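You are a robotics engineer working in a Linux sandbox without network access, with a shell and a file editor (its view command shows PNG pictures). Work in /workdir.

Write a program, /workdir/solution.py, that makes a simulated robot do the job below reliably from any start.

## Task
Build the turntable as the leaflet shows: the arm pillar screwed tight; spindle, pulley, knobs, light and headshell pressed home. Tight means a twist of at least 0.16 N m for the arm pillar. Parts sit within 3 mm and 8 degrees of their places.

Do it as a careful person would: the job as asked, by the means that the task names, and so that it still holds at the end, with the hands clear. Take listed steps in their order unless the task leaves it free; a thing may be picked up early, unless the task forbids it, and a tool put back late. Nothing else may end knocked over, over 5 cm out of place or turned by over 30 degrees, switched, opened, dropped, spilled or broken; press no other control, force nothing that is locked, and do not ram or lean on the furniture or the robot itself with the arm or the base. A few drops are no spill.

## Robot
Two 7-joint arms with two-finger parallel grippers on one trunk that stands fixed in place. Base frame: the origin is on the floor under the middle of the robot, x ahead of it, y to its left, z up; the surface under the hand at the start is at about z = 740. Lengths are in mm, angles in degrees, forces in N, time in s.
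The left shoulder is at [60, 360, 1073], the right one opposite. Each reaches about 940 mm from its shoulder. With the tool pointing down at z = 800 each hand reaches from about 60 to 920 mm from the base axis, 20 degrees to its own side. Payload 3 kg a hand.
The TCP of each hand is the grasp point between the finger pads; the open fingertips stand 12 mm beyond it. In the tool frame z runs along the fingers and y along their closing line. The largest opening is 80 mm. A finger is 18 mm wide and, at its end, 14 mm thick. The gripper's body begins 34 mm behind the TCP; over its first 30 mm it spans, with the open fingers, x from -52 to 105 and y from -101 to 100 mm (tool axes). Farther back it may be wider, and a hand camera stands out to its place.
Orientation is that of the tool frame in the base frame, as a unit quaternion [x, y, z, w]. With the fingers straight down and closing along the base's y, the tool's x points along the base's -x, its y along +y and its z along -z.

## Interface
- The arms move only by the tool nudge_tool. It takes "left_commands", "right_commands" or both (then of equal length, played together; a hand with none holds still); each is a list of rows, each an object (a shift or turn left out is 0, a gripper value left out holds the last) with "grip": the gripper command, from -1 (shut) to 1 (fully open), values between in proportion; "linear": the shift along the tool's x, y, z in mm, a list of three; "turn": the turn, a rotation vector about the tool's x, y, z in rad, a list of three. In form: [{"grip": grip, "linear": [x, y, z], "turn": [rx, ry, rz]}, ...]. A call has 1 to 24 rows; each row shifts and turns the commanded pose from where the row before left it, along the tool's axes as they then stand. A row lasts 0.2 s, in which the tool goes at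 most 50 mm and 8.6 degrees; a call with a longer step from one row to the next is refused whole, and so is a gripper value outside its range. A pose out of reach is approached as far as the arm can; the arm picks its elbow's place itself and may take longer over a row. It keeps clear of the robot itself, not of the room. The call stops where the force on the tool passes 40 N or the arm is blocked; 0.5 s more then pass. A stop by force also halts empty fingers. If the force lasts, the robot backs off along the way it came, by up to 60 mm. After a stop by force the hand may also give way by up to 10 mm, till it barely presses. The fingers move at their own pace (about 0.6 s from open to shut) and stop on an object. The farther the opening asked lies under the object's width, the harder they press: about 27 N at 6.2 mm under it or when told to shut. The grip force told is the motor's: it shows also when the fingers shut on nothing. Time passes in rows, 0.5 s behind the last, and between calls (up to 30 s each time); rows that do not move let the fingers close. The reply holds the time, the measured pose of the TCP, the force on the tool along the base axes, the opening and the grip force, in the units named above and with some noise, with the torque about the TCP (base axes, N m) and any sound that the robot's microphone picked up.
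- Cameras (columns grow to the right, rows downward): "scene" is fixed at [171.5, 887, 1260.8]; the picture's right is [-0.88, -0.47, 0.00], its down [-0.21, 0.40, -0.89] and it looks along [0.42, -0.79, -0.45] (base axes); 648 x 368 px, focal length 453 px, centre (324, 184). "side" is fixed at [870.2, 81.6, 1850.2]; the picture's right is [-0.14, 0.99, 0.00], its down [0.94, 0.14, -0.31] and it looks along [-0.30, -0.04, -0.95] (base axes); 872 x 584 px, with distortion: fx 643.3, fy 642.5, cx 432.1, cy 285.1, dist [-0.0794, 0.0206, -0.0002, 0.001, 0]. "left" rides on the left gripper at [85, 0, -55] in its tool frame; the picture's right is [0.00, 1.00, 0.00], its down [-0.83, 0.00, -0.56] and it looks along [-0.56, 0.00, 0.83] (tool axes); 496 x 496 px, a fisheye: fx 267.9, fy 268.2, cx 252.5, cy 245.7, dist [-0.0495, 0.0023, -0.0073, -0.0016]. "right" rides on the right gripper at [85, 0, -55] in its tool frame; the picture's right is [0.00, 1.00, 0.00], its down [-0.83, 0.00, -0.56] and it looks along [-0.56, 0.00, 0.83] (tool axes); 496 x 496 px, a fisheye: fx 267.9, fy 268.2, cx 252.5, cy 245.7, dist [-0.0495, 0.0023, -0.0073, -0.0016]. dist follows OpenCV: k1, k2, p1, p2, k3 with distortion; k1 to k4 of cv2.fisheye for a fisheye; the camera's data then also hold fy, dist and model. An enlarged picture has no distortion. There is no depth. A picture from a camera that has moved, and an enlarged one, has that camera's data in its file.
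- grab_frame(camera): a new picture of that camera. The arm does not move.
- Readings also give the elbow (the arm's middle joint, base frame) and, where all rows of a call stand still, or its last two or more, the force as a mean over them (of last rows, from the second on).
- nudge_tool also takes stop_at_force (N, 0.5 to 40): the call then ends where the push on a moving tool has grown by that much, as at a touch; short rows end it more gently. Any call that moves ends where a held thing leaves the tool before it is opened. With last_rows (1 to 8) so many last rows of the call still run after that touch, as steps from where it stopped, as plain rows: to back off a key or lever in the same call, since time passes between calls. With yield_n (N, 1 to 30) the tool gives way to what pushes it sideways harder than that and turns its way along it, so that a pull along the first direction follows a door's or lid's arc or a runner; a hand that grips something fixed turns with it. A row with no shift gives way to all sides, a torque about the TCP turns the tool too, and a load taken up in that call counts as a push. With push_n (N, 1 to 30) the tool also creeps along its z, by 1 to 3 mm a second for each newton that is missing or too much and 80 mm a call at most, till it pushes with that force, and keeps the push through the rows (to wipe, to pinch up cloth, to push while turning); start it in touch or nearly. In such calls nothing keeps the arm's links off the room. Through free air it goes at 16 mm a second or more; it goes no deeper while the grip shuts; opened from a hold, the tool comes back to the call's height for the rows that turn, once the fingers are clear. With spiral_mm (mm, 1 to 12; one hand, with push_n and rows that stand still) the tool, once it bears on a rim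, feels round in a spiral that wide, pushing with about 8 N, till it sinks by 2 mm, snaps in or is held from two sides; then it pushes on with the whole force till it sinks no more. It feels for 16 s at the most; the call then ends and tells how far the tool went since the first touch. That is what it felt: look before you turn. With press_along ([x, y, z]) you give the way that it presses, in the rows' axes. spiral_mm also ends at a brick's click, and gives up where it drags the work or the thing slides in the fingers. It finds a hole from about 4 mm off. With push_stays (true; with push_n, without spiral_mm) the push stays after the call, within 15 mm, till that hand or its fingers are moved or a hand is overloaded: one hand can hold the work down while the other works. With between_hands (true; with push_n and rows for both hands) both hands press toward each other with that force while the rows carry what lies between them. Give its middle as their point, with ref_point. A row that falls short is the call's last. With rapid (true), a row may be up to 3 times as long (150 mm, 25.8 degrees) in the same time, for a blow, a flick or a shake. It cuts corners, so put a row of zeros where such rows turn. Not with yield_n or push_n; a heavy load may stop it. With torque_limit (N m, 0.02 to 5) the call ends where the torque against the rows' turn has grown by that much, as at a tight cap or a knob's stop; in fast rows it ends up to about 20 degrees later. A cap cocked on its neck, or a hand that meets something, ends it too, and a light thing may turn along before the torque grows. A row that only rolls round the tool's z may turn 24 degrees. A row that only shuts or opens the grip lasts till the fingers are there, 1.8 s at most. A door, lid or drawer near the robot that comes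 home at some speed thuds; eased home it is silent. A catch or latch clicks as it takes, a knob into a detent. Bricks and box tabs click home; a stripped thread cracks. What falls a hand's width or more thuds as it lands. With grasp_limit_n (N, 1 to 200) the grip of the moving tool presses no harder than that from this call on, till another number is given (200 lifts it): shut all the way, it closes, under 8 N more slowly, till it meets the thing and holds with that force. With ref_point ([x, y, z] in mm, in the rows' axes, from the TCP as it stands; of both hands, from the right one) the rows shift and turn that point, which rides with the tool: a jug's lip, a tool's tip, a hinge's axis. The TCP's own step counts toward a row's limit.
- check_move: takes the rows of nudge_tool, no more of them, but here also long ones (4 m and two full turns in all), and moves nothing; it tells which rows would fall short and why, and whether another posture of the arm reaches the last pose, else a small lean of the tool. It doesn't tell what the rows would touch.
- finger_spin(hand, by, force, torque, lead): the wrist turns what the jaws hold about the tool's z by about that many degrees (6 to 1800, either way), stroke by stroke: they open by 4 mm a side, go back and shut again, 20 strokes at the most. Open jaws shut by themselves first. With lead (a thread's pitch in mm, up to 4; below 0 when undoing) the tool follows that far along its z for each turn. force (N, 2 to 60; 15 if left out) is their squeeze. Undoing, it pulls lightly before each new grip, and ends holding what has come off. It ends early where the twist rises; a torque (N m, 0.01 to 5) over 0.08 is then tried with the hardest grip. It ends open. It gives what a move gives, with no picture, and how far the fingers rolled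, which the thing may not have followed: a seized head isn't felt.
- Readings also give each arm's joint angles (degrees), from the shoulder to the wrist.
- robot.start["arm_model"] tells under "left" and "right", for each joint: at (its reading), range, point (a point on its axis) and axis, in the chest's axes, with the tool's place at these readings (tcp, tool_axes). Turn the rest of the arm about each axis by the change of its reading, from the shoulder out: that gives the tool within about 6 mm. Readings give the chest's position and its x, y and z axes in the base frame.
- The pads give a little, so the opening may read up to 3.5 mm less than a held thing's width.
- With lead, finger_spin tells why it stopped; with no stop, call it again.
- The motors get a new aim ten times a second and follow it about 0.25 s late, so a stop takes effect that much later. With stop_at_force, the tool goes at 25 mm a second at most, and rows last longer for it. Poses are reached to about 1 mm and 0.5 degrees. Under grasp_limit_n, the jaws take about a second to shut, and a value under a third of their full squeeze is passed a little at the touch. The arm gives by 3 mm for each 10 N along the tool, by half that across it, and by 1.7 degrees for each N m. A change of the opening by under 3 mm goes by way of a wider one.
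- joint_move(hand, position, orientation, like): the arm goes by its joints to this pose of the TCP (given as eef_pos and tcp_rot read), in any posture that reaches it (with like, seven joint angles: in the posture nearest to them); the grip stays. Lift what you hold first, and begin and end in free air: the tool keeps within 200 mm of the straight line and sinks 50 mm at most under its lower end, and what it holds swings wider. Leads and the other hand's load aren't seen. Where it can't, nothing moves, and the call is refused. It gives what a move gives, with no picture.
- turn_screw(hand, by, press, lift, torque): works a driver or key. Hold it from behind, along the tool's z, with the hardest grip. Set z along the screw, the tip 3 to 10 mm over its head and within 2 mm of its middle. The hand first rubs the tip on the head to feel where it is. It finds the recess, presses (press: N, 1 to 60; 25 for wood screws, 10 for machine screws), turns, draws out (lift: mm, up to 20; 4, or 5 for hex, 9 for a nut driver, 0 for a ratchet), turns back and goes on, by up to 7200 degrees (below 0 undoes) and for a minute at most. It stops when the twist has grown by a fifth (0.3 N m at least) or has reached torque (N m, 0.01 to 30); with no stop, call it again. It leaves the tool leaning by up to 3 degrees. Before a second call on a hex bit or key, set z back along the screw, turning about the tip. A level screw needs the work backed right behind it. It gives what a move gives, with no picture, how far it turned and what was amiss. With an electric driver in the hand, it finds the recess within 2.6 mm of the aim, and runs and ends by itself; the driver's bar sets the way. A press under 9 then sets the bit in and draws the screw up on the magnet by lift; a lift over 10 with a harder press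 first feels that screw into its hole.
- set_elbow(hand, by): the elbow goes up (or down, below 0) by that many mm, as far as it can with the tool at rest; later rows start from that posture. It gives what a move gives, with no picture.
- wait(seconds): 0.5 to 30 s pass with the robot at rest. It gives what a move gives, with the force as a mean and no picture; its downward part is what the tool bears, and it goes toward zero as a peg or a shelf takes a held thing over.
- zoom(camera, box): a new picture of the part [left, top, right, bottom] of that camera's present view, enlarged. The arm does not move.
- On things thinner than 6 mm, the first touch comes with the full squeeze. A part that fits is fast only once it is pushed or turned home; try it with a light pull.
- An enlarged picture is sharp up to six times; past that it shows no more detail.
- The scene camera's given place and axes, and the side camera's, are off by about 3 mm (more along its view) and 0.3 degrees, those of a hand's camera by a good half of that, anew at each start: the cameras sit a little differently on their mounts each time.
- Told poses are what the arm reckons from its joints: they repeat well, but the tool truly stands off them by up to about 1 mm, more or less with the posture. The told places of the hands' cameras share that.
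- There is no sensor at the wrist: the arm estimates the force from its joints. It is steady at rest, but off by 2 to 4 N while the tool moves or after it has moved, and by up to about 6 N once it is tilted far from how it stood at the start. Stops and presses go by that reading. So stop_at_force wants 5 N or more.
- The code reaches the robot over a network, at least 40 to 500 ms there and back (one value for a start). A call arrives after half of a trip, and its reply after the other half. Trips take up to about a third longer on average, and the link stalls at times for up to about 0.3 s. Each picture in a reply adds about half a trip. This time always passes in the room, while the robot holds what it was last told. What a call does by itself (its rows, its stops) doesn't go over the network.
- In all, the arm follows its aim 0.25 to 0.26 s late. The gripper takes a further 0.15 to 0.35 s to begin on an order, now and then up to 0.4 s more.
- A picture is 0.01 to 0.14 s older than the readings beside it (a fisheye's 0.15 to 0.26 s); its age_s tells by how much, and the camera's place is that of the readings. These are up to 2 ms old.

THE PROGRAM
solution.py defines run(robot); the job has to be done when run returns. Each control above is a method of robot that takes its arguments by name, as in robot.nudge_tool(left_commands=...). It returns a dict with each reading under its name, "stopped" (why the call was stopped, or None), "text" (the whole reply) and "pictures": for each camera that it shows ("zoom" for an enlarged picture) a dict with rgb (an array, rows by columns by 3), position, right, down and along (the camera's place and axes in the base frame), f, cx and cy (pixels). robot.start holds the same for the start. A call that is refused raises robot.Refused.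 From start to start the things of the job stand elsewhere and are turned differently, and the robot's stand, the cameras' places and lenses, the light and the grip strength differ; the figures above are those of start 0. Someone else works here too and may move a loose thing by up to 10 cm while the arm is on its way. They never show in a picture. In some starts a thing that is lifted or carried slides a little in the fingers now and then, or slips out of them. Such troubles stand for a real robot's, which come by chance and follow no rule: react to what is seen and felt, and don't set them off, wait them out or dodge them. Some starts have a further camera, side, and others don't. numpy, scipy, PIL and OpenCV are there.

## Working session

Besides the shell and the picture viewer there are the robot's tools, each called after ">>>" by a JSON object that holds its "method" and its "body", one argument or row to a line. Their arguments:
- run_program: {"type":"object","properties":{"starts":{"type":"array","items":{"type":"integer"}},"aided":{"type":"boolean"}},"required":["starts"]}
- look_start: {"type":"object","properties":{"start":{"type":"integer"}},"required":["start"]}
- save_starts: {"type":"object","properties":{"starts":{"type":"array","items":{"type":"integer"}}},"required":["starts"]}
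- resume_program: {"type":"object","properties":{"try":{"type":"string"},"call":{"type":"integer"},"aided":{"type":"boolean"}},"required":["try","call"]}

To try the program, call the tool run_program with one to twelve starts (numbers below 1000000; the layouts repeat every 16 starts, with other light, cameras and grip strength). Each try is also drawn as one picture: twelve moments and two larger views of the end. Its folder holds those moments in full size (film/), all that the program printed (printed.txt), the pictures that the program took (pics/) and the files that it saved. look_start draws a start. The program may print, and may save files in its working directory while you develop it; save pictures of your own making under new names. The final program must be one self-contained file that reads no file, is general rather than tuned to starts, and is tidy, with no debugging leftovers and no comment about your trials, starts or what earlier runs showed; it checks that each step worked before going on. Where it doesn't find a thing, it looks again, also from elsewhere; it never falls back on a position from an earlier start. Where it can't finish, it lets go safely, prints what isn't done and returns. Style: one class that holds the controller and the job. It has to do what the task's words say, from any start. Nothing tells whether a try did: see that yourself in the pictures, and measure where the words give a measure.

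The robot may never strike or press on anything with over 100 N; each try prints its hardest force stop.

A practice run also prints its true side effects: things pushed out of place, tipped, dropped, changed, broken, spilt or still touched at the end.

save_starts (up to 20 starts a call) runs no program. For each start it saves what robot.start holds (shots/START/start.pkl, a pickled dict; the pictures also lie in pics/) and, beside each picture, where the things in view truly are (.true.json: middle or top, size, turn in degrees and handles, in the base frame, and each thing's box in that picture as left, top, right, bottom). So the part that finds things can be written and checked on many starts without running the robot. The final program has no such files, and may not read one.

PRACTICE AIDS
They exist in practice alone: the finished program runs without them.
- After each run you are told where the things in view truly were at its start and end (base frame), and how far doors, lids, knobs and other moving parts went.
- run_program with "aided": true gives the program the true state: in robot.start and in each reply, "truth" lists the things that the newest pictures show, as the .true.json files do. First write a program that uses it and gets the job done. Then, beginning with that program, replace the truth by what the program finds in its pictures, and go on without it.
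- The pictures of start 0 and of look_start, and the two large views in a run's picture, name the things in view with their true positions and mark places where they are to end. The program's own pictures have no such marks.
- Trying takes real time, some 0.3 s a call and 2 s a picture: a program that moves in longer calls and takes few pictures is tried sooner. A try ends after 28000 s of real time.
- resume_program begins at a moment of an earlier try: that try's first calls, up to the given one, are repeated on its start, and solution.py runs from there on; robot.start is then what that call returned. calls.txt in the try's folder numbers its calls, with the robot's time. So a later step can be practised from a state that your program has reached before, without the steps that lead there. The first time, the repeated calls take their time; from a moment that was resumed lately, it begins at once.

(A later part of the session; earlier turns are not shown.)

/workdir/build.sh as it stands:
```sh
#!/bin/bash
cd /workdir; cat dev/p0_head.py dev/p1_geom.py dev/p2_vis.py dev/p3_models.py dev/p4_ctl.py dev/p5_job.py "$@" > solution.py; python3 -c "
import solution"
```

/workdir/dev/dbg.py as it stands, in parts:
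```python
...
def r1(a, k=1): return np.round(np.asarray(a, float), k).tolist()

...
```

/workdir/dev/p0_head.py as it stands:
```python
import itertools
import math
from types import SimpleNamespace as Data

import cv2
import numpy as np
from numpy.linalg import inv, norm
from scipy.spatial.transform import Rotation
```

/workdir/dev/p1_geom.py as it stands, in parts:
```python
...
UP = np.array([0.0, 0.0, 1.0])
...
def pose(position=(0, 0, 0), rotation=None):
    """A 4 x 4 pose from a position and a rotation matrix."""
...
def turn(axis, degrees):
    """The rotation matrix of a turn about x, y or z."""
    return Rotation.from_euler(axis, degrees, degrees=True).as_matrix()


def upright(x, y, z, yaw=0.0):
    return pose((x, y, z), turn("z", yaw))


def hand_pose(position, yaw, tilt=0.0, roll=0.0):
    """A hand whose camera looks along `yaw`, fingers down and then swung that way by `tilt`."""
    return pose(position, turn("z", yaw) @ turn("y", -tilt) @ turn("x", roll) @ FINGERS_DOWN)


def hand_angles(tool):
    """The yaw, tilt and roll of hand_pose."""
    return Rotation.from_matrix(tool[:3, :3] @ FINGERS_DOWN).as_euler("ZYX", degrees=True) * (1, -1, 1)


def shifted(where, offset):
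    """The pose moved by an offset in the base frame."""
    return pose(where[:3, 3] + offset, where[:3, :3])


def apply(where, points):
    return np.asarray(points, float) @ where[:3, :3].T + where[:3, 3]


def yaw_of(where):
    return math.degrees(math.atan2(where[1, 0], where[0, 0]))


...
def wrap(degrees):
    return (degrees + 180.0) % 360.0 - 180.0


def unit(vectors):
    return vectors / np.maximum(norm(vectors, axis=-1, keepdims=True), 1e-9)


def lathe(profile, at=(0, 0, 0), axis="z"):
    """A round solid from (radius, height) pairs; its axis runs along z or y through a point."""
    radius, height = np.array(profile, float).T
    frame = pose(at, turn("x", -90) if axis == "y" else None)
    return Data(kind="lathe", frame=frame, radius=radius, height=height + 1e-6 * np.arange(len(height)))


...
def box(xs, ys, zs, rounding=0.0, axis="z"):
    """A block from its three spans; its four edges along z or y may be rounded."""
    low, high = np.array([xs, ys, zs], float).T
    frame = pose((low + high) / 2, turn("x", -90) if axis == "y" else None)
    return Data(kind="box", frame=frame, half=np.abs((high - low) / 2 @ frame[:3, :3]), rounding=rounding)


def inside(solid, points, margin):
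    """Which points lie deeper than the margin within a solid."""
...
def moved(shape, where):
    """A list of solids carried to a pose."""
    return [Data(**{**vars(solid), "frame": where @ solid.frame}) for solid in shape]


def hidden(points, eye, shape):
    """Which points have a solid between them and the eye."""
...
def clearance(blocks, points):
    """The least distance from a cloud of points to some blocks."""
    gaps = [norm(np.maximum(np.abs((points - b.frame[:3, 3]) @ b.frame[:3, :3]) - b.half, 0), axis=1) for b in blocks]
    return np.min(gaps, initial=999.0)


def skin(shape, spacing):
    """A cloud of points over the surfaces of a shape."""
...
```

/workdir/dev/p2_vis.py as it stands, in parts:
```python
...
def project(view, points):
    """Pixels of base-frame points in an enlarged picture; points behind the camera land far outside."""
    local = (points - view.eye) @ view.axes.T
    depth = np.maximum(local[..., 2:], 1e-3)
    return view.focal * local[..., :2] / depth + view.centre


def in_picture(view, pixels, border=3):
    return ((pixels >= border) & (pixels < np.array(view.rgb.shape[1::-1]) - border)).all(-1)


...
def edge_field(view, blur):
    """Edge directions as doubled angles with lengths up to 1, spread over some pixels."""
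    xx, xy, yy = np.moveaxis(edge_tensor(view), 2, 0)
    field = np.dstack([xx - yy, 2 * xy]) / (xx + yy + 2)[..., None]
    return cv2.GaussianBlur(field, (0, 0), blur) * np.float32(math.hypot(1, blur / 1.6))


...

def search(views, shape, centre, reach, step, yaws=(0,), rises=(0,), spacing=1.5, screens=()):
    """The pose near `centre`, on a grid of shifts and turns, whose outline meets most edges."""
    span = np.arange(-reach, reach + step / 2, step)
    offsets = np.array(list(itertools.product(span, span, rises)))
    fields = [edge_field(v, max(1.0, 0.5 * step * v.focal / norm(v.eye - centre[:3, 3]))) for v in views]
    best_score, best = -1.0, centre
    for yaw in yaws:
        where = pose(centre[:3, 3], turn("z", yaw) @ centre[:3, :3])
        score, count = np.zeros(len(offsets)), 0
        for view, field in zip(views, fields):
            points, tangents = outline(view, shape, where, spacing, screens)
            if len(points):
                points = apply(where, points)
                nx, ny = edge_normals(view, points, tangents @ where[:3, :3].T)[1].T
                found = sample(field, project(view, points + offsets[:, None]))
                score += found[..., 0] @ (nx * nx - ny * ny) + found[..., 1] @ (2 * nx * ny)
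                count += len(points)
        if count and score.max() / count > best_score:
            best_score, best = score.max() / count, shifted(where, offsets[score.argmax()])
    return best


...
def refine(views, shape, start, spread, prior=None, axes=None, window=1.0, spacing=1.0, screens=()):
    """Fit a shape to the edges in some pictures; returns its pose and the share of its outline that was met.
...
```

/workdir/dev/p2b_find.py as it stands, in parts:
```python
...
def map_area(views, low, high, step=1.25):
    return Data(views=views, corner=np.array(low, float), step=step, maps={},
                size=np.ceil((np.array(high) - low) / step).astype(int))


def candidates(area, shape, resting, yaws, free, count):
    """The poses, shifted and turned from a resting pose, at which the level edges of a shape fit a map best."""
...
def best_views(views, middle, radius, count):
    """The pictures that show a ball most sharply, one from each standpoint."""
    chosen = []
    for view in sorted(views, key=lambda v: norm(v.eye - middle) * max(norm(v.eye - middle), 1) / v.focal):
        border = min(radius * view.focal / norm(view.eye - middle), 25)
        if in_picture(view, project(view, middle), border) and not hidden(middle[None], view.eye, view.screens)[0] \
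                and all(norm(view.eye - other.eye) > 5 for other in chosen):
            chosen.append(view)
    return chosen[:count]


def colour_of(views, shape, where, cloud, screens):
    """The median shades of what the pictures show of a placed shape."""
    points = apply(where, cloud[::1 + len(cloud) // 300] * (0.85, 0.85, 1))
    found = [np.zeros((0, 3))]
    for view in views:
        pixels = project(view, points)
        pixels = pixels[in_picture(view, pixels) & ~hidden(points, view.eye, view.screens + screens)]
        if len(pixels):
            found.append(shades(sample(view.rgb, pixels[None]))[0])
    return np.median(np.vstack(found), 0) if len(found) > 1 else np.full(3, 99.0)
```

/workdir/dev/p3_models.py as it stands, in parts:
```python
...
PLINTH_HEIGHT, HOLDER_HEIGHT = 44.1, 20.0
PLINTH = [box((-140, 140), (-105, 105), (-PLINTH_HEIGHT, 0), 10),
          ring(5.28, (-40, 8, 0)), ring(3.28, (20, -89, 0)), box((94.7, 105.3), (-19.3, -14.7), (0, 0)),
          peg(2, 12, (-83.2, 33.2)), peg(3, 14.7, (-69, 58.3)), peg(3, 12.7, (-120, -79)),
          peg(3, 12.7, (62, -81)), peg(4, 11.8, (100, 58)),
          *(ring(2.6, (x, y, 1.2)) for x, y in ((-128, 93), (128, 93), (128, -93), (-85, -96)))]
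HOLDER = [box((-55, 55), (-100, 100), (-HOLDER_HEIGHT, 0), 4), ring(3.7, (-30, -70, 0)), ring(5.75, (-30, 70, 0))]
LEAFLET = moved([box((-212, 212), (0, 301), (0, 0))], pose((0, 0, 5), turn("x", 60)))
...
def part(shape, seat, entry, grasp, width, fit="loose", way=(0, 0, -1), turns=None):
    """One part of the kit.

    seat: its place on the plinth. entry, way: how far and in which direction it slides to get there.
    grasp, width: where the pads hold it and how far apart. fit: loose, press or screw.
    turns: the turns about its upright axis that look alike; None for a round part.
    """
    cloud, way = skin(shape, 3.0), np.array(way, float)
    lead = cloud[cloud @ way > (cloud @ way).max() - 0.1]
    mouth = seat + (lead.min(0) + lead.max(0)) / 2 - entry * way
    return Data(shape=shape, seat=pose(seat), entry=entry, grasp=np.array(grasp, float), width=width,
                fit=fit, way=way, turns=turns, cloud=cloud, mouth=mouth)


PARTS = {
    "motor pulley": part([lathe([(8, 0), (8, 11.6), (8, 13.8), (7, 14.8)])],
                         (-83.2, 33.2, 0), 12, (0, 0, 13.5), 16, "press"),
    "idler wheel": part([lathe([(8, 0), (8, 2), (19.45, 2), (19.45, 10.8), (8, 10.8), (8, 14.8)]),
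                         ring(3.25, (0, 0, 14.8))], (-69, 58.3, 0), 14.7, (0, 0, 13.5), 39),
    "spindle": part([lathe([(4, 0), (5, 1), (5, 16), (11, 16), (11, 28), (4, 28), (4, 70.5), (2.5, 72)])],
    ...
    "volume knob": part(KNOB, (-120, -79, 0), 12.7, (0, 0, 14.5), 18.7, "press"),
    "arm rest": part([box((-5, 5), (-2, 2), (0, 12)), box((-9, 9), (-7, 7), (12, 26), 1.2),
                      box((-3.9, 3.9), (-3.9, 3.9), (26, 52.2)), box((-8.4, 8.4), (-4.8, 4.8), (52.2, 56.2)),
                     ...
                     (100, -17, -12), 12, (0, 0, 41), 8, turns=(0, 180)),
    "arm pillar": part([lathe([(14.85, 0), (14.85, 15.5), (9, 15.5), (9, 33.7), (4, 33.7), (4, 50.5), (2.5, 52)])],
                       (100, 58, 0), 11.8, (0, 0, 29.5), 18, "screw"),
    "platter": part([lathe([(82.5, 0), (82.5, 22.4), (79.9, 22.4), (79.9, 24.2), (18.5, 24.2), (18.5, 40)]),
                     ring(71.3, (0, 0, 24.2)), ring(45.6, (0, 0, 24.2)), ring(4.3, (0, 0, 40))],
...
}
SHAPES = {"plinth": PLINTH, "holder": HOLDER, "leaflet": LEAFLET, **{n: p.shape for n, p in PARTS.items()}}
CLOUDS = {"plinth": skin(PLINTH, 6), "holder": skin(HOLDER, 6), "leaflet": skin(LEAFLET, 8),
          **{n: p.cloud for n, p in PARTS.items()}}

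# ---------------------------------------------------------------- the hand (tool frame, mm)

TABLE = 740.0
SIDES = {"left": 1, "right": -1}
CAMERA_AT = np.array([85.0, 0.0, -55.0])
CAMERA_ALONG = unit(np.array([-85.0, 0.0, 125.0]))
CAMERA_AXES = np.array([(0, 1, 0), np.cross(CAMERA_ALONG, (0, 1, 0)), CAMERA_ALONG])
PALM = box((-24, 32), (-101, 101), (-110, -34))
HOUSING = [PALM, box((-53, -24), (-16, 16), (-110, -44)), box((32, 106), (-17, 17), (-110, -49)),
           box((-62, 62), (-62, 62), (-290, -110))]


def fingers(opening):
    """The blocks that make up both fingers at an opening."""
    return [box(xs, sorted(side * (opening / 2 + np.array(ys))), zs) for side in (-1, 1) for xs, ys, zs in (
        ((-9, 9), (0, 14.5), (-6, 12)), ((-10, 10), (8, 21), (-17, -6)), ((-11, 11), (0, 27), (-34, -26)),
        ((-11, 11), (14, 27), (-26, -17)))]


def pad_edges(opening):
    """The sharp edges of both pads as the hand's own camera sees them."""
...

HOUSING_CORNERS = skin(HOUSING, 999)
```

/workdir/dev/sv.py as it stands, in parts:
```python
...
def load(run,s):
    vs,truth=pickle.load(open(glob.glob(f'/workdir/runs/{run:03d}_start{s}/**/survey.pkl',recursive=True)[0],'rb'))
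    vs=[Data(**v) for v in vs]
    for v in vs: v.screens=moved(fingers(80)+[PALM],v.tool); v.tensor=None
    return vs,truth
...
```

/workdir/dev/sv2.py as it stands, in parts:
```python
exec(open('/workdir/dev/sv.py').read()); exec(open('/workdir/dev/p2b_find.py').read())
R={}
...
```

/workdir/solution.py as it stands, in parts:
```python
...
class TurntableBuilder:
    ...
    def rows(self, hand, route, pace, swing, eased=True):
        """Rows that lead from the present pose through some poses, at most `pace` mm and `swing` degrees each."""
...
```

```bash
cd /workdir && cp dev/p5_job.py dev/p5_old.py && python3 - <<'EOF'
import re
def sub(f,a,b,n=1):
    s=open(f).read(); assert a in s,(f,a); open(f,'w').write(s.replace(a,b,n))
sub('dev/p0_head.py','import math\n','import math\nimport re\n')
sub('dev/p2_vis.py','''def search(views, shape, centre, reach, step, yaws=(0,), rises=(0,), spacing=1.5, screens=()):
    """The pose near `centre`, on a grid of shifts and turns, whose outline meets most edges."""
    span = np.arange(-reach, reach + step / 2, step)
    offsets = np.array(list(itertools.product(span, span, rises)))
    fields = [edge_field(v, max(1.0, 0.5 * step * v.focal / norm(v.eye - centre[:3, 3]))) for v in views]
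    best_score, best = -1.0, centre
    for yaw in yaws:
        where = pose(centre[:3, 3], turn("z", yaw) @ centre[:3, :3])
''','''def search(views, shape, guesses, reach, step, rises=(0,), spacing=1.5, screens=()):
    """The pose, on a grid of shifts from some guesses, whose outline meets most edges."""
    span = np.arange(-reach, reach + step / 2, step)
    offsets = np.array(list(itertools.product(span, span, rises)))
    best_score, best = -1.0, guesses[0]
    fields = [edge_field(v, max(1.0, 0.5 * step * v.focal / norm(v.eye - best[:3, 3]))) for v in views]
    for where in guesses:
''')
sub('dev/p1_geom.py','''def apply(where''','''def spun(where, degrees):
    """The pose turned about the vertical through its own origin."""
    return pose(where[:3, 3], turn("z", degrees) @ where[:3, :3])


def gap(first, second):
    """The distance and the angle between two poses."""
    step = inv(first) @ second
    return norm(step[:3, 3]), math.degrees(Rotation.from_matrix(step[:3, :3]).magnitude())


def apply(where''')
s=open('dev/p3_models.py').read()
s=s.replace('''"arm pillar": part([lathe([(14.85, 0), (14.85, 15.5), (9, 15.5), (9, 33.7), (4, 33.7), (4, 50.5), (2.5, 52)])],
                       (100, 58, 0), 11.8, (0, 0, 29.5), 18, "screw"),
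''','').replace('''    "arm rest": part(''','''    "arm pillar": part([lathe([(14.85, 0), (14.85, 15.5), (9, 15.5), (9, 33.7), (4, 33.7), (4, 50.5), (2.5, 52)])],
                       (100, 58, 0), 11.8, (0, 0, 20), 29.7, "screw"),
    "arm rest": part(''').replace('        "platter"','    "platter"')
s=s.replace('''SHAPES = {"plinth": PLINTH, "holder": HOLDER, "leaflet": LEAFLET, **{n: p.shape for n, p in PARTS.items()}}
CLOUDS = {"plinth": skin(PLINTH, 6), "holder": skin(HOLDER, 6), "leaflet": skin(LEAFLET, 8),
          **{n: p.cloud for n, p in PARTS.items()}}
''','''SHAPES = {"plinth": PLINTH, "holder": HOLDER, "leaflet": LEAFLET, **{n: p.shape for n, p in PARTS.items()}}
CLOUDS = {"plinth": skin(PLINTH, 6), "holder": skin(HOLDER, 6), "leaflet": skin(LEAFLET, 8),
          **{n: p.cloud for n, p in PARTS.items()}}
LEAFLET_STAND = np.vstack([CLOUDS["leaflet"], [(x, y, z) for x in (-212, 212) for y in range(0, 200, 8)
                                               for z in range(0, min(5 + 7 * y // 4, 266), 8)]])
IN_HOLDER = {"arm rest": pose((-30, 0, -12)), "tonearm": pose((30, 39.5, 0)),
             "spindle": pose((-30, 70, -16)), "stylus light": pose((-30, -70, -11))}

# Typical log brightness, redness and blueness.
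GOLD, STEEL, BLACK = (4.2, 0.29, -0.79), (4.55, 0.11, -0.2), (3.7, 0.06, -0.08)
COLOURS = {"plinth": (4.4, -0.47, -0.03), "holder": (4.55, 0.2, -0.33), "leaflet": (4.65, 0.04, -0.09),
           "motor pulley": GOLD, "idler wheel": (4.25, 0.62, -0.2), "spindle": STEEL, "stylus light": STEEL,
           "pitch knob": (4.2, 0.9, -0.2), "volume knob": (5.0, 0.07, -0.1), "arm pillar": BLACK, "arm rest": BLACK,
           "platter": (4.18, 0.06, -0.06), "record weight": GOLD, "tonearm": STEEL, "headshell": (4.55, 0.53, -0.56),
           "counterweight": (4.4, 0.05, -0.08)}
COLOUR_SPREAD = (0.5, 0.2, 0.3)
''')
open('dev/p3_models.py','w').write(s)
EOF
python3 - <<'EOF'
import pickle,numpy as np
for f in ('p0_head','p1_geom','p2_vis','p3_models'): exec(open(f'/workdir/dev/{f}.py').read())
print(list(PARTS))
import glob
for s in (0,2,4,6,9,12):
    vs,t=pickle.load(open(glob.glob(f'/workdir/runs/014_start{s}/**/survey.pkl',recursive=True)[0],'rb'))
    print(s,[np.round((inv(t['holder'])@t[n])[:3,3],1).tolist() for n in('arm rest','tonearm')])
T=pickle.load(open('/workdir/truth16.pkl','rb')); print(type(T), list(T)[:2], T[0] if isinstance(T,list) else list(T[0].items())[:2])
EOF
```

```text
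['motor pulley', 'idler wheel', 'spindle', 'stylus light', 'pitch knob', 'volume knob', 'arm pillar', 'arm rest', 'platter', 'record weight', 'tonearm', 'headshell', 'counterweight']
0 [[-30.1, -1.0, -12.0], [30.3, 39.4, 0.0]]
2 [[-30.6, 0.2, -12.0], [29.9, 39.4, 0.0]]
4 [[-29.6, -0.2, -12.0], [29.7, 39.9, 0.0]]
6 [[-30.1, -0.7, -12.0], [30.1, 39.5, 0.0]]
9 [[-30.0, 0.6, -12.0], [29.6, 41.0, 0.0]]
12 [[-29.7, 0.3, -12.0], [29.6, 39.6, 0.0]]
<class 'dict'> [0, 1] [('turntable plinth', {'name': 'turntable plinth', 'centre': [535.0, 93.0, 769.0], 'size': [280.0, 210.0, 58.0], 'yaw': -46.0, 'tilt': 0, 'foot_top_z': [740.0, 798.0], 'box': [101, 48, 332, 260]}), ('idler wheel', {'name': 'idler wheel', 'centre': [664.0, 411.0, 747.0], 'size': [39.0, 39.0, 15.0], 'yaw': 103.0, 'tilt': 0, 'foot_top_z': [740.0, 755.0], 'box': [376, 221, 397, 241]})]
```

```bash
cd /workdir && cat > dev/p4_ctl.py <<'EOF'


# ---------------------------------------------------------------- the robot and the job

class Setback(Exception):
    """A step did not go as planned."""


class Missing(Setback):
    """A thing is not where it was believed to be."""


class TurntableBuilder:
    """Drives both arms and builds the turntable."""

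    def __init__(self, robot):
        self.robot = robot
        self.state = dict(robot.start)
        self.lens = {hand: robot.start["pictures"][hand] for hand in SIDES}
        self.posture = {hand: robot.start[hand + "_joint angles"] for hand in SIDES}
        chest = pose(robot.start["chest position"], np.transpose(robot.start["chest axes"]))
        self.shoulder = {hand: apply(chest, robot.start["arm_model"][hand]["point"][1]) for hand in SIDES}
        self.camera_error = {hand: np.zeros(3) for hand in SIDES}
        self.place = {}
        self.leaflets = []
        self.table_points = []
        self.surveys = 0
        self.awkward = []
        self.fitted = []
        self.held = None
        self.latched = False

    # ------------------------------------------------------------ readings and motion

    def call(self, control, **arguments):
        """Use a control of the robot, and keep its readings and what was heard."""
        try:
            reply = getattr(self.robot, control)(**arguments)
        except self.robot.Refused as refusal:
            raise Setback(f"{control} was refused: {refusal}") from None
        self.state.update(reply)
        for sound in re.findall("snap|pop", str(reply.get("heard"))):
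            self.latched = sound == "snap"
        return reply

    def tool(self, hand):
        return pose(self.state[hand + "_eef_pos"], Rotation.from_quat(self.state[hand + "_tcp_rot"]).as_matrix())

    def opening(self, hand):
        return self.state[hand + "_grip_width"]

    def force(self, hand):
        return np.array(self.state[hand + "_ft_force"], float)

    def wrist_turn(self, hand, tool):
        """The last joint's angle for a pose, counted from the middle of its range."""
        x, y, _ = tool[:3, 3] - self.shoulder[hand]
        return wrap(SIDES[hand] * (hand_angles(tool)[0] - math.degrees(math.atan2(y, x))) + 45)

    def stretch(self, hand, tool):
        """The distance from the shoulder to the wrist for a pose."""
        along = tool[:3, 2]
        back = self.shoulder[hand] - tool[:3, 3] + 207 * along
        return norm(back - 88 * unit(back - (back @ along) * along))

    def coordinates(self, hand, tool):
        """Position and angles of a pose, with the yaw unwrapped to the span that the wrist can sweep."""
        x, y, _ = tool[:3, 3] - self.shoulder[hand]
        yaw = math.degrees(math.atan2(y, x)) + SIDES[hand] * (self.wrist_turn(hand, tool) - 45)
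        return np.r_[tool[:3, 3], yaw, hand_angles(tool)[1:]]

    def path(self, hand, route, pace, eased=False):
        """Poses at most `pace` mm apart from the present one through those of a route."""
        poses = [self.tool(hand)]
        for goal in route:
            start, end = self.coordinates(hand, poses[-1]), self.coordinates(hand, goal)
            need = max(norm((end - start)[:3]) / pace, norm((end - start)[3:]) / np.clip(pace / 3, 2, 8), 1e-3)
            weights = np.ones(math.ceil(need))
            if eased and need > 1:
                weights = np.r_[0.3, 0.7, weights[1:], 0.7, 0.3]
            for x, y, z, *angles in start + np.outer(np.cumsum(weights) / weights.sum(), end - start):
                poses.append(hand_pose((x, y, z), *angles))
        return poses

    def nudge(self, hand, rows, **options):
        """Play some rows; returns why they were stopped, or None. A part that leaves the hand is a setback."""
        stopped = None
        for first in range(0, len(rows), 24):
            stopped = self.call("nudge_tool", **{hand + "_commands": rows[first:first + 24]}, **options)["stopped"]
            if self.holds(hand) and not self.fills(hand, self.held.name):
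                name, self.held = self.held.name, None
                raise Missing(f"the {name} has slipped from the {hand} hand")
            if stopped:
                break
        return stopped

    def move(self, hand, *route, pace=45.0, **options):
        """Move through free air."""
        poses = self.path(hand, route, pace, eased=True)
        stopped = self.nudge(hand, [row(inv(a) @ b) for a, b in zip(poses, poses[1:])], **options)
        if stopped or max(gap(self.tool(hand), route[-1])) > 5:
            self.awkward.append(route[-1])
            raise Setback(f"the {hand} hand did not get where it should: {stopped or 'it fell short'}")

    def settle(self, hand, goal):
        """Take up what the arm fell short of a pose."""
        for _ in range(3):
            if max(gap(self.tool(hand), goal)) > 0.3:
                self.move(hand, goal, pace=12)

    def slide(self, hand, offset, pace=5.0, **options):
        """Shift the hand by an offset in the base frame and let it come to rest; returns why it stopped, or None."""
        count = max(1, math.ceil(norm(offset) / pace))
        step = row(pose(offset @ self.tool(hand)[:3, :3] / count))
        return self.nudge(hand, [step] * count + [{}, {}], **options)

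    def grip(self, hand, opening):
        self.nudge(hand, [{"grip": float(np.clip(opening / 40 - 1, -1, 1))}])

    def holds(self, hand):
        return self.held is not None and self.held.hand == hand

    def fills(self, hand, name):
        """Whether the opening of a hand is that of a grasp on a part."""
        return -4 < self.opening(hand) - PARTS[name].width < 2.5

    def load(self, hand):
        """A cloud of points over what a hand holds, in the tool frame."""
        return apply(self.held.pose, CLOUDS[self.held.name]) if self.holds(hand) else np.zeros((0, 3))

    def in_hand(self):
        """The pose of the held part in the base frame."""
        return self.tool(self.held.hand) @ self.held.pose

    # ------------------------------------------------------------ what is known of the table

    def solids(self, *left_out):
        """The solids of all known things but some, in the base frame."""
        return [s for name, where in self.place.items() if name not in left_out for s in moved(SHAPES[name], where)]

    def leaflet_cloud(self):
        return np.vstack([np.zeros((0, 3))] + [apply(where, LEAFLET_STAND) for where in self.leaflets])

    def cloud(self, *left_out):
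        """A cloud of points over all known things but some and the leaflets, in the base frame."""
        clouds = [apply(where, CLOUDS[name]) for name, where in self.place.items() if name not in left_out]
        return np.vstack([np.zeros((0, 3))] + clouds)

    def assembly(self):
        """The plinth with all that is fitted, in the plinth's frame."""
        return PLINTH + [s for name in self.fitted for s in moved(PARTS[name].shape, PARTS[name].seat)]

    def set_plinth(self, where):
        self.place["plinth"] = where
        for name in self.fitted:
            self.place[name] = where @ PARTS[name].seat

    # ------------------------------------------------------------ seeing

    def look(self, hand, point, radius):
        """An enlarged picture from a hand's camera of a ball round a point."""
        lens = self.lens[hand]
        local = CAMERA_AXES @ (apply(inv(self.tool(hand)), point) - CAMERA_AT)
        angle = math.atan2(norm(local[:2]), local[2])
        bent = angle * np.polyval([*lens["dist"][::-1], 1], angle ** 2)
        middle = np.array([lens["cx"], lens["cy"]]) + lens["f"] * bent * unit(local[:2])
        half = max(30.0, lens["f"] * math.atan2(radius, norm(local)))
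        size = np.array(lens["rgb"].shape[1::-1])
        middle = np.clip(middle, 20, size - 20)
        corners = np.r_[np.maximum(middle - half, 0), np.minimum(middle + half, size)]
        picture = self.call("zoom", camera=hand, box=[int(c) for c in corners])["pictures"]["zoom"]
        axes = np.array([picture["right"], picture["down"], picture["along"]])
        rotation = Rotation.from_matrix(axes.T @ CAMERA_AXES).as_matrix()
        tool = pose(picture["position"] - rotation @ CAMERA_AT, rotation)
        return Data(rgb=picture["rgb"], eye=apply(tool, CAMERA_AT + self.camera_error[hand]), axes=axes,
                    focal=picture["f"], centre=np.array([picture["cx"], picture["cy"]]), tensor=None, tool=tool,
                    screens=moved(fingers(self.opening(hand)) + [PALM], tool))

    def look_at(self, hand, name, where, margin):
        middle, radius = bounds(name, where)
        return self.look(hand, middle, radius + margin)

    def look_past(self, hand, point, radius):
        """A picture in which the held part counts as something in the way."""
        view = self.look(hand, point, radius)
        if self.holds(hand):
            view.screens += moved(SHAPES[self.held.name], self.in_hand())
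        return view

    def fit(self, label, views, shape, start, spread, **options):
        return refine(views, shape, start, spread, **options)

    def calibrate(self, hand):
        """Find how the hand's camera truly sits, from where it sees its own pads."""
        self.grip(hand, 40)
        self.nudge(hand, [{}])
        view = self.look(hand, self.tool(hand)[:3, 3], 38)
        view.screens = []
        pads = pad_edges(self.opening(hand))
        seen = search([view], pads, [view.tool], 4.5, 0.5, np.arange(-5, 5.1, 0.5))
        seen, share = self.fit("pads", [view], pads, seen, (3, 3, 3, 0.01, 0.01, 0.01), prior=view.tool)
        if share > 0.6:
            self.camera_error[hand] = -apply(inv(view.tool), seen[:3, 3])
        self.grip(hand, 80)
EOF
cat > dev/p5_find.py <<'EOF'

    # ------------------------------------------------------------ finding things

    def scan(self, hand, point):
        """Two pictures of the table round a point, from above the leaflets."""
        for tilt in (-25, -15, 0, 10, 20):
            tool = hand_pose((0, 0, OVERHEAD + self.load(hand)[:, 2].max(initial=0)), 0, tilt)
            eye, along = apply(tool, CAMERA_AT), tool[:3, :3] @ CAMERA_ALONG
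            tool[:2, 3] = point - (eye + along * (TABLE - eye[2]) / along[2])[:2]
            if self.stretch(hand, tool) < 690:
                break
        self.travel(hand, tool)
        return [self.look_past(hand, apply(tool, CAMERA_AT + 350 * CAMERA_ALONG + (0, aside, 0)), 165)
                for aside in (-115, 115)]

    def survey(self):
        """Look over the whole table, each time from other standpoints, and find all that is not in a hand."""
        shift = np.array([(0, 0), (55, -45), (-50, 50)][self.surveys % 3])
        self.surveys += 1
        views = []
        for hand, points in SURVEY.items():
            self.park(OTHER[hand])
            for point in points:
                views += self.scan(hand, point + shift)
        self.identify(views)

    def identify(self, views):
        """Find the large things in the pictures of a survey, and then the parts between them."""
        coarse = map_area(views, (200, -640), (1130, 1100), 2.5)
        self.place, self.leaflets = {}, []
        for score, where in self.sightings(coarse, "leaflet", LEAFLET, [(upright(0, 0, TABLE), range(-140, -40, 2))], 20):
            if score > 0.55 and all(abs(apply(inv(other), where[:3, 3])[0]) > 400 for other in self.leaflets):
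                self.leaflets.append(where)
        for name, shape, top in (("plinth", self.assembly(), PLINTH_HEIGHT), ("holder", HOLDER, HOLDER_HEIGHT)):
            guesses = candidates(coarse, SHAPES[name][:1], upright(0, 0, TABLE + top), range(0, 180, 2),
                                 self.open_cells(coarse), 3)
            score, where = max((self.judge(views, name, shape, spun(guess, angle))
                                for guess in guesses for angle in (0, 180)), key=itemgetter(0), default=(0, None))
            if score > 0.3:
                self.place[name] = where
        if "plinth" not in self.place:
            raise Missing("the plinth is not to be seen")
        self.set_plinth(self.place["plinth"])
        fine, found = map_area(views, (200, -640), (1130, 760), 1.25), []
        for name, part in PARTS.items():
            if name not in self.fitted and not (self.held and self.held.name == name):
                if name in IN_HOLDER and "holder" in self.place:
                    found.append((*self.judge(views, name, part.shape, self.place["holder"] @ IN_HOLDER[name]), name))
                yaws = range(0, 360 // len(part.turns), 12) if part.turns else (0,)
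                found += [(*sighting, name) for sighting in
                          self.sightings(fine, name, part.shape, [(upright(0, 0, TABLE), yaws)], 10)]
        for score, where, name in sorted(found, key=itemgetter(0), reverse=True):
            if score > 0.25 and name not in self.place and not self.taken(name, where):
                self.place[name] = where
        self.table_points += [where[:2, 3] for where in self.place.values()]

    def open_cells(self, area):
        """Which cells of a map no known thing covers."""
        covered = np.zeros(area.size, np.uint8)
        for cloud in ([apply(where, LEAFLET_STAND) for where in self.leaflets]
                      + [apply(where, CLOUDS[name]) for name, where in self.place.items()]):
            cells = np.round((cloud[:, 1::-1] - area.corner[::-1]) / area.step).astype(np.int32)
            cv2.fillConvexPoly(covered, cv2.convexHull(cells), 1)
        return covered == 0

    def sightings(self, area, name, shape, rests, count):
        """Scored poses at which a thing may lie, the likeliest first."""
        free = self.open_cells(area)
        guesses = [guess for resting, yaws in rests for guess in candidates(area, shape, resting, yaws, free, count)]
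        return sorted((self.judge(area.views, name, shape, guess) for guess in guesses), key=itemgetter(0), reverse=True)

    def judge(self, views, name, shape, guess):
        """Fit a thing near a guess; returns how well its outline and colour agree with the pictures, and its pose."""
        middle, radius = bounds(name, guess)
        if radius < 70:
            views, spacing, window = best_views(views, middle, radius, 3), 1.5, 1.5
        else:
            marks = apply(guess, CLOUDS[name][::20])
            views, spacing, window = [v for v in views if in_picture(v, project(v, marks)).mean() > 0.15], 5, 3
        if not views:
            return 0.0, guess
        screens = [solid for where in self.leaflets for solid in moved([LEAFLET_BOARD], where)]
        screens += self.solids(name) if name in PARTS else []
        turning = 0.01 if name in PARTS and not PARTS[name].turns else 5
        where, share = refine(views, shape, guess, (4, 4, 0.3, 0.1, 0.1, turning), window=window, spacing=spacing,
                              screens=screens)
        off = (colour_of(views, where, CLOUDS[name], screens) - COLOURS[name]) / COLOUR_SPREAD
        return share * math.exp(-0.5 * off @ off), where

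    def taken(self, name, where):
        """Whether a part at a pose would lie within another one."""
        cloud = apply(where, CLOUDS[name])
        return any(inside(solid, cloud, 1.0).any() for solid in self.solids("plinth", "holder")) or any(
            norm(bounds(other, at)[0] - bounds(name, where)[0]) < 14 for other, at in self.place.items())

    # ------------------------------------------------------------ measuring

    def measure_part(self, name, views, reach):
        """Fit a loose part near where it is believed to be."""
        part, where, screens = PARTS[name], self.place[name], self.solids(name)
        guesses = [spun(where, angle) for angle in ((0, -3, 3, -6, 6) if part.turns else (0,))]
        start = search(views, part.shape, guesses, reach, max(0.5, reach / 12), screens=screens)
        where, share = self.fit(name, views, part.shape, start, (3, 3, 0.15, 0.2, 0.2, 3 if part.turns else 0.01),
                                screens=screens, spacing=part.spacing)
        if share < 0.25:
            raise Missing(f"the {name} is not where it was")
        self.place[name] = where

    def measure_held(self, spread):
        """Fit the held part in the hand."""
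        name, part = self.held.name, PARTS[self.held.name]
        view = self.look_at(self.held.hand, name, self.in_hand(), 6)
        where = view.tool @ self.held.pose
        start = search([view], part.shape, [where], 2, 0.5)
        seen, share = self.fit("held " + name, [view], part.shape, start, spread, prior=where,
                               axes=view.tool[:3, :3], spacing=part.spacing)
        self.held.pose = inv(view.tool) @ seen

    def measure_plinth(self, hand, point):
        """Fit the plinth with all that is on it, most closely round one point."""
        where, shape = self.place["plinth"], self.assembly()
        where = upright(*where[:2, 3], TABLE + PLINTH_HEIGHT, yaw_of(where))
        wide = self.look_past(hand, apply(self.tool(hand), CAMERA_AT + 140 * CAMERA_ALONG), 105)
        near = self.look_past(hand, point, 28)
        screens = self.solids("plinth", *self.fitted)
        start = search([wide], shape, [spun(where, a) for a in (0, -1, 1)], 5, 0.6, spacing=4, screens=screens)
        start, share = self.fit("plinth wide", [wide], shape, start, (3, 3, 0.05, 0.03, 0.03, 0.5), screens=screens,
                                prior=where, spacing=2.0, window=1.5)
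        if share < 0.4:
            raise Missing("the plinth is not where it was")
        seen, _ = self.fit("plinth near", [near], shape, start, (0.6, 0.6, 0.05, 0.01, 0.01, 0.01), screens=screens,
                           spacing=0.6, window=0.8)
        self.set_plinth(seen)

    def measure_seated(self, hand, name, seat):
        """How far a part stands out from its seat, or None where it is not seen there."""
        part, screens = PARTS[name], self.solids(name)
        view, way = self.look_at(hand, name, seat, 10), seat[:3, :3] @ part.way
        if part.way[1]:
            way = self.place["plinth"][:3, :3] @ part.way
        guesses = [shifted(seat, -out * way) for out in np.arange(-3, min(part.entry, 16) + 1, 1.0)]
        start = search([view], part.shape, guesses, 1, 1, screens=screens)
        spread = np.r_[np.where(part.way, 3, 0.5), 0.5, 0.5, 1 if part.turns else 0.01]
        seen, share = self.fit("seated " + name, [view], part.shape, start, spread, axes=self.place["plinth"][:3, :3],
                               screens=screens, spacing=part.spacing)
        return (seat[:3, 3] - seen[:3, 3]) @ way if share > 0.25 else None
EOF
cat > dev/p6_plan.py <<'EOF'

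    # ------------------------------------------------------------ planning

    def pose_cost(self, hand, tool, opening, cloud):
        """How awkward a pose is; infinite where it is out of reach or the hand would touch something."""
        stretch, wrist = self.stretch(hand, tool), self.wrist_turn(hand, tool)
        if not 235 < stretch < 716 or abs(wrist) > 150 or apply(tool, HOUSING_CORNERS)[:, 2].min() < TABLE + 6:
            return math.inf
        housing, tips = hand_clearance(tool, opening, cloud)
        if housing < 4 or tips < 1.5:
            return math.inf
        failures = sum(distance < 120 and angle < 20 for distance, angle in (gap(tool, a) for a in self.awkward))
        return ((wrist / 110) ** 4 + 0.3 * ((wrist - 30) / 90) ** 2 + (max(stretch - 670, 280 - stretch, 0) / 25) ** 2
                + (12 / min(housing, 25)) ** 2 + (6 / min(tips, 15)) ** 2 + 5 * failures)

    def best_turn(self, hand, name, where, grasp, opening, cloud):
        """The cheapest of the look-alike poses of a part for a given grasp, with its cost."""
        poses = [where @ upright(0, 0, 0, angle) for angle in PARTS[name].turns or range(0, 360, 15)]
        cloud = cloud[norm(cloud - where[:3, 3], axis=1) < 380]
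        return min(((self.pose_cost(hand, p @ grasp, opening, cloud), p) for p in poses), key=itemgetter(0))

    def plan(self, name, start, goal, tilts):
        """The handiest way to bring a part from one pose to another with one grasp, or None."""
        part, best = PARTS[name], None
        cloud = np.vstack([self.cloud(name), self.leaflet_cloud()])
        for tilt, hand, spin in itertools.product(tilts, SIDES, (90, -90) if part.turns == (0,) else (90,)):
            grasp, cost = hand_pose(part.grasp, spin, tilt), (tilt / 8) ** 2
            if best is None or cost < best.cost:
                take_cost, source = self.best_turn(hand, name, start, grasp, part.width + 16, cloud)
                if take_cost < math.inf:
                    put_cost, target = self.best_turn(hand, name, goal, grasp, part.width + 10, cloud)
                    if cost + take_cost + put_cost < (best.cost if best else math.inf):
                        best = Data(hand=hand, grasp=grasp, source=source, target=target,
                                    cost=cost + take_cost + put_cost)
        return best

    def resting_places(self, name):
        """Free places at which a part can be put down to be taken anew, the roomiest first."""
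        if name in IN_HOLDER:
            return [self.place["holder"] @ IN_HOLDER[name]] if "holder" in self.place else []
        table = cv2.convexHull(np.array(self.table_points, np.float32))
        others = KDTree(np.vstack([self.cloud(name), self.leaflet_cloud()])[:, :2])
        spots = [spot for spot in itertools.product(range(380, 800, 30), range(-360, 500, 30))
                 if cv2.pointPolygonTest(table, spot, False) >= 0]
        room = others.query(spots)[0] - bounds(name, np.eye(4))[1]
        order = np.argsort(norm(np.array(spots) - (560, 0), axis=1) / 10 - np.minimum(room, 70))
        turns = range(0, 360 // len(PARTS[name].turns), 45) if PARTS[name].turns else (0,)
        return [upright(*spots[index], TABLE, yaw) for index in order[:40:4] if room[index] > 25 for yaw in turns]

    def next_leg(self, name):
        """The plan that takes a part to its seat, or else to a place from which one does; and which of the two."""
        seat, tilts = self.place["plinth"] @ PARTS[name].seat, (0,) if PARTS[name].fit == "screw" else TILTS
        best = self.plan(name, self.place[name], seat, tilts)
        cost, final = best.cost if best else math.inf, True
        for spot in self.resting_places(name) if cost > 25 else ():
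            onward = self.plan(name, spot, seat, tilts)
            if onward and onward.cost + 15 < cost:
                leg = self.plan(name, self.place[name], spot, TILTS)
                if leg and leg.cost + onward.cost + 15 < cost:
                    best, cost, final = leg, leg.cost + onward.cost + 15, False
        if best is None:
            raise Missing(f"there is no way to take the {name} to its seat")
        return best, final

    def safe_height(self, hand, poses):
        """The height of the TCP at which a hand and its load pass over all but the leaflets along some poses."""
        cloud, height = self.cloud(), TABLE
        aside = KDTree([p[:2, 3] for p in poses]).query(cloud[:, :2])[0]
        for points in (np.vstack([self.load(hand), (0, 55, 15), (0, -55, 15)]), HOUSING_CORNERS):
            width = min(norm(points, axis=1).max(), 125) + 20
            drop = max(-(points @ p[2, :3]).min() for p in poses)
            height = max(height, cloud[aside < width, 2].max(initial=TABLE) + drop + 18)
        return height

    def way_over(self, hand, goal):
        """A route that rises, crosses over everything, round the leaflets if need be, and comes down to a pose."""
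        start, leaflets, load = self.tool(hand), self.leaflet_cloud(), self.load(hand)[::7]
        tree = KDTree(leaflets)
        for front in (math.inf, 720, 640, 560):
            corners = [start, *(shifted(p, (front - p[0, 3], 0, 0)) for p in (start, goal) if p[0, 3] > front), goal]
            height = max(self.safe_height(hand, self.path(hand, corners[1:], 20)), start[2, 3], goal[2, 3])
            route = [shifted(p, UP * (height - p[2, 3])) for p in corners]
            room = [min(*hand_clearance(p, self.opening(hand), leaflets), tree.query(apply(p, load))[0].min(initial=99))
                    for p in self.path(hand, route, 20)]
            if min(room) >= min(room[0], room[-1], 15) - 1:
                return route + [goal]
        height = max(OVERHEAD + load[:, 2].max(initial=0), start[2, 3], goal[2, 3])
        return [shifted(p, UP * (height - p[2, 3])) for p in (start, goal)] + [goal]

    def travel(self, hand, goal):
        self.move(hand, *self.way_over(hand, goal), pace=20 if self.holds(hand) else 45)

    def park(self, hand):
        goal = hand_pose((380, 540 * SIDES[hand], OVERHEAD), 0)
        if gap(self.tool(hand), goal)[0] > 20:
            self.travel(hand, goal)

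    def viewpoint(self, hand, above, point):
        """A pose near `above` from which the held part and the fingers hide least of what lies round a point."""
        marks = apply(self.place["plinth"], skin(self.assembly()[1:], 2.5))
        marks = np.vstack([marks[norm(marks - point, axis=1) < 9], point])
        blinds = fingers(self.opening(hand)) + moved(SHAPES[self.held.name], self.held.pose)
        heading, options = turn("z", hand_angles(above)[0]), []
        cloud = np.vstack([self.cloud(), self.leaflet_cloud()])
        for offset in itertools.product((0, 30, 60, 120), (0, -28, 28), (0, 30)):
            tool = shifted(above, heading @ offset)
            if not any(offset) or (self.pose_cost(hand, tool, 0, cloud) < math.inf
                                   and KDTree(cloud).query(apply(tool, self.load(hand)[::7]))[0].min() > 10):
                lost = hidden(marks, apply(tool, CAMERA_AT), moved(blinds, tool)).mean()
                options.append((lost + norm(offset) / 300, tool))
        return min(options, key=itemgetter(0))[1]
EOF
cat > dev/p7_job.py <<'EOF'

    # ------------------------------------------------------------ handling parts

    def pick(self, name, plan):
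        """Measure a part from close by, grasp it and check the hold."""
        part, hand = PARTS[name], plan.hand
        self.park(OTHER[hand])
        self.place[name] = plan.source
        self.grip(hand, part.width + 16)
        top, views = part.cloud[:, 2].max() - part.grasp[2] + 12, []
        for rise, reach in ((top + 45, 7), (top + 8, 2)):
            above = shifted(self.place[name] @ plan.grasp, UP * rise)
            if views:
                self.move(hand, above)
            else:
                self.travel(hand, above)
            views.append(self.look_at(hand, name, self.place[name], reach + 3))
            self.measure_part(name, views, reach)
        goal = self.place[name] @ plan.grasp
        self.settle(hand, shifted(goal, UP * rise))
        try:
            self.move(hand, goal, pace=6, stop_at_force=7)
        except Setback:
            raise Missing(f"the hand met something on its way down to the {name}") from None
        self.settle(hand, goal)
        self.measure_part(name, [self.look_at(hand, name, self.place[name], 6)], 2)
        self.grip(hand, 0)
        if not self.fills(hand, name):
            self.grip(hand, part.width + 16)
            raise Missing(f"the {name} is not in the hand")
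        held = inv(self.tool(hand)) @ goal @ inv(plan.grasp)
        held[1, 3] = 0
        self.held = Data(name=name, hand=hand, pose=held, source=self.place.pop(name))
        self.measure_held((1.0, 0.3, 0.1, 0.3, 0.5, 1.5 if part.turns else 0.01))

    def tool_for(self, where, offset=(0, 0, 0)):
        """The pose of the hand that brings the held part to a pose, shifted by an offset."""
        return shifted(where, offset) @ inv(self.held.pose)

    def line_up(self, seat):
        """Bring the held part before its seat, given in the plinth's frame."""
        part, hand = PARTS[self.held.name], self.held.hand

        def before_seat(rise):
            return self.tool_for(self.place["plinth"] @ shifted(seat, -(part.entry + 5) * part.way), UP * rise)

        mouth = apply(self.place["plinth"], part.mouth)
        self.travel(hand, self.viewpoint(hand, before_seat(35), mouth))
        self.measure_plinth(hand, mouth)
        self.measure_held((0.2, 0.2, 1.0, 0.3, 1.5, 0.5 if part.turns else 0.01))
        self.travel(hand, before_seat(35))
        self.move(hand, before_seat(0), pace=6, stop_at_force=7)
        self.settle(hand, before_seat(0))

    def advance(self, hand, home, way, limit, beyond, entry=0.0):
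        """Feel toward a pose in short steps until the push reaches a limit; returns how far off it is then."""
        self.slide(hand, 0 * way)
        at_rest = self.force(hand)
        for _ in range(60):
            left, push = (home[:3, 3] - self.tool(hand)[:3, 3]) @ way, (at_rest - self.force(hand)) @ way
            if push > (min(limit, 5) if self.latched else limit) or left < 0.5 - beyond:
                break
            free = push < 3 and 7 < left < entry - 3
            if self.slide(hand, way * min(4.0 if free else 1.5, left + beyond)):
                break
        if push > 2:
            self.slide(hand, -way * (push - 1) / STIFFNESS)
        return left

    def insert(self, seat):
        """Slide the held part home, feeling round for the opening where it bears on the rim."""
        name, hand, part = self.held.name, self.held.hand, PARTS[self.held.name]
        home, way = self.tool_for(self.place["plinth"] @ seat), self.place["plinth"][:3, :3] @ part.way
        limit = 15 if part.fit == "press" and not part.way[1] else 7
        beyond = 0 if name == "counterweight" else 5
        self.latched = False
        left = self.advance(hand, home, way, limit, beyond, part.entry)
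        if left > (7.5 if part.fit == "screw" else 3) and not self.latched:
            self.nudge(hand, [{}, {}], push_n=8, spiral_mm=3.5, press_along=(way @ self.tool(hand)[:3, :3]).tolist())
            left = self.advance(hand, home, way, limit, beyond, part.entry)
        if left > part.entry - 4 and not self.latched:
            self.slide(hand, -way * (part.entry + 5 - left))
            raise Setback(f"the {name} does not go in")

    def screw_tight(self, hand):
        """Turn the pillar down its stud until the twist is well over what is asked."""
        self.held = None
        for _ in range(5):
            stopped = self.call("finger_spin", hand=hand, by=1800, force=20, torque=0.26, lead=1.25)["stopped"]
            twist = re.search(r"([\d.]+) N m", stopped or "")
            if twist and float(twist.group(1)) >= 0.2:
                return
        raise Setback("the arm pillar does not get tight")

    def release(self, name, hand, where):
        """Let a part go where it is and lift the hand clear."""
        self.held = None
        self.place[name] = where
        self.grip(hand, PARTS[name].width + 10)
        self.move(hand, shifted(self.tool(hand), UP * 45), pace=10)

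    def put_down(self, where):
        """Stand the held part on the table or in the holder."""
        name, hand = self.held.name, self.held.hand
        depth = 20 if name in IN_HOLDER else 0
        self.travel(hand, self.tool_for(where, UP * (depth + 25)))
        self.move(hand, self.tool_for(where, UP * (depth + 6)), pace=6, stop_at_force=7)
        self.advance(hand, self.tool_for(where), -UP, 4, 6, depth)
        self.release(name, hand, where)

    def press_on(self, name, hand):
        """Press a part home from above with the shut fingertips."""
        top = self.place[name] @ pose((0, 0, PARTS[name].cloud[:, 2].max()))
        home = hand_pose(top[:3, 3] + UP * 9, hand_angles(self.tool(hand))[0])
        self.travel(hand, shifted(home, UP * (PARTS[name].entry + 8)))
        self.grip(hand, 0)
        self.advance(hand, home, -UP, 25, 6, PARTS[name].entry + 8)
        self.move(hand, shifted(self.tool(hand), UP * 45), pace=10)
        self.grip(hand, PARTS[name].width + 10)

    def fit_held(self):
        """Fit the held part to the plinth and check that it sits."""
        name, hand, seat, part = self.held.name, self.held.hand, self.held.seat, PARTS[self.held.name]
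        self.line_up(seat)
        self.insert(seat)
        if part.fit == "screw":
            self.screw_tight(hand)
        self.release(name, hand, self.place["plinth"] @ seat)
        out = self.measure_seated(hand, name, self.place[name])
        if out is not None and not part.way[1] and (out > 2.5 or part.fit == "press" and not self.latched):
            self.press_on(name, hand)
            out = self.measure_seated(hand, name, self.place[name])
        if out is None:
            raise Missing(f"the {name} is not to be seen in its seat")
        if abs(out) > 2.5:
            raise Setback(f"the {name} stands {out:.0f} mm out")
        self.fitted.append(name)

    # ------------------------------------------------------------ the job

    def install(self, name):
        """Do the next thing that brings a part nearer to its seat."""
        if self.held:
            self.fit_held()
            return
        if name not in self.place:
            raise Missing(f"the {name} is not to be seen")
        plan, final = self.next_leg(name)
        self.pick(name, plan)
        self.held.seat = inv(self.place["plinth"]) @ plan.target
        if not final:
            self.put_down(plan.target)

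    def build(self):
        """Fit the parts in the leaflet's order; after a setback look again and try anew."""
        for hand in SIDES:
            self.calibrate(hand)
        lost = True
        for name in PARTS:
            setbacks = 0
            for _ in range(14):
                try:
                    if lost:
                        self.survey()
                        lost = False
                    self.install(name)
                except Setback as setback:
                    print(f"Setback: {setback}.")
                    setbacks, lost = setbacks + 1, lost or isinstance(setback, Missing)
                if name in self.fitted or setbacks > 5:
                    break
            if name not in self.fitted:
                return

    def finish(self):
        """Put down what is still held, take the hands clear and tell what is not done."""
        try:
            if self.held:
                self.put_down(self.held.source)
            for hand in SIDES:
                self.park(hand)
        except Setback as setback:
            print(f"Setback: {setback}.")
        undone = [name for name in PARTS if name not in self.fitted]
        print("Not fitted: " + ", ".join(undone) + "." if undone else "The turntable is built.")

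    def run(self):
        try:
            self.build()
        finally:
            self.finish()
EOF
cat > dev/p8_run.py <<'EOF'


def run(robot):
    TurntableBuilder(robot).run()
EOF
python3 - <<'EOF'
def sub(f,a,b,n=1):
    s=open(f).read(); assert a in s,(f,a); open(f,'w').write(s.replace(a,b,n))
sub('dev/p0_head.py','from types','from operator import itemgetter\nfrom types')
sub('dev/p0_head.py','from scipy.spatial.transform','from scipy.spatial import KDTree\nfrom scipy.spatial.transform')
sub('dev/p1_geom.py','def apply(where','''def row(step):
    """A row of nudge_tool from a step in the tool's own axes."""
    return {"linear": step[:3, 3].tolist(), "turn": Rotation.from_matrix(step[:3, :3]).as_rotvec().tolist()}


def apply(where''')
sub('dev/p2b_find.py','def colour_of(views, shape, where, cloud, screens)','def colour_of(views, where, cloud, screens)')
sub('dev/p2b_find.py','norm(v.eye - middle) * max(norm(v.eye - middle), 1)','norm(v.eye - middle) ** 2')
sub('dev/p3_models.py','cloud=cloud, mouth=mouth)','cloud=cloud, mouth=mouth, spacing=len(cloud) ** 0.5 / 25)')
sub('dev/p3_models.py','KNOB = ','LEAFLET_BOARD, = moved([box((-212, 212), (0, 301), (-5, -1))], pose((0, 0, 5), turn("x", 60)))\nKNOB = ')
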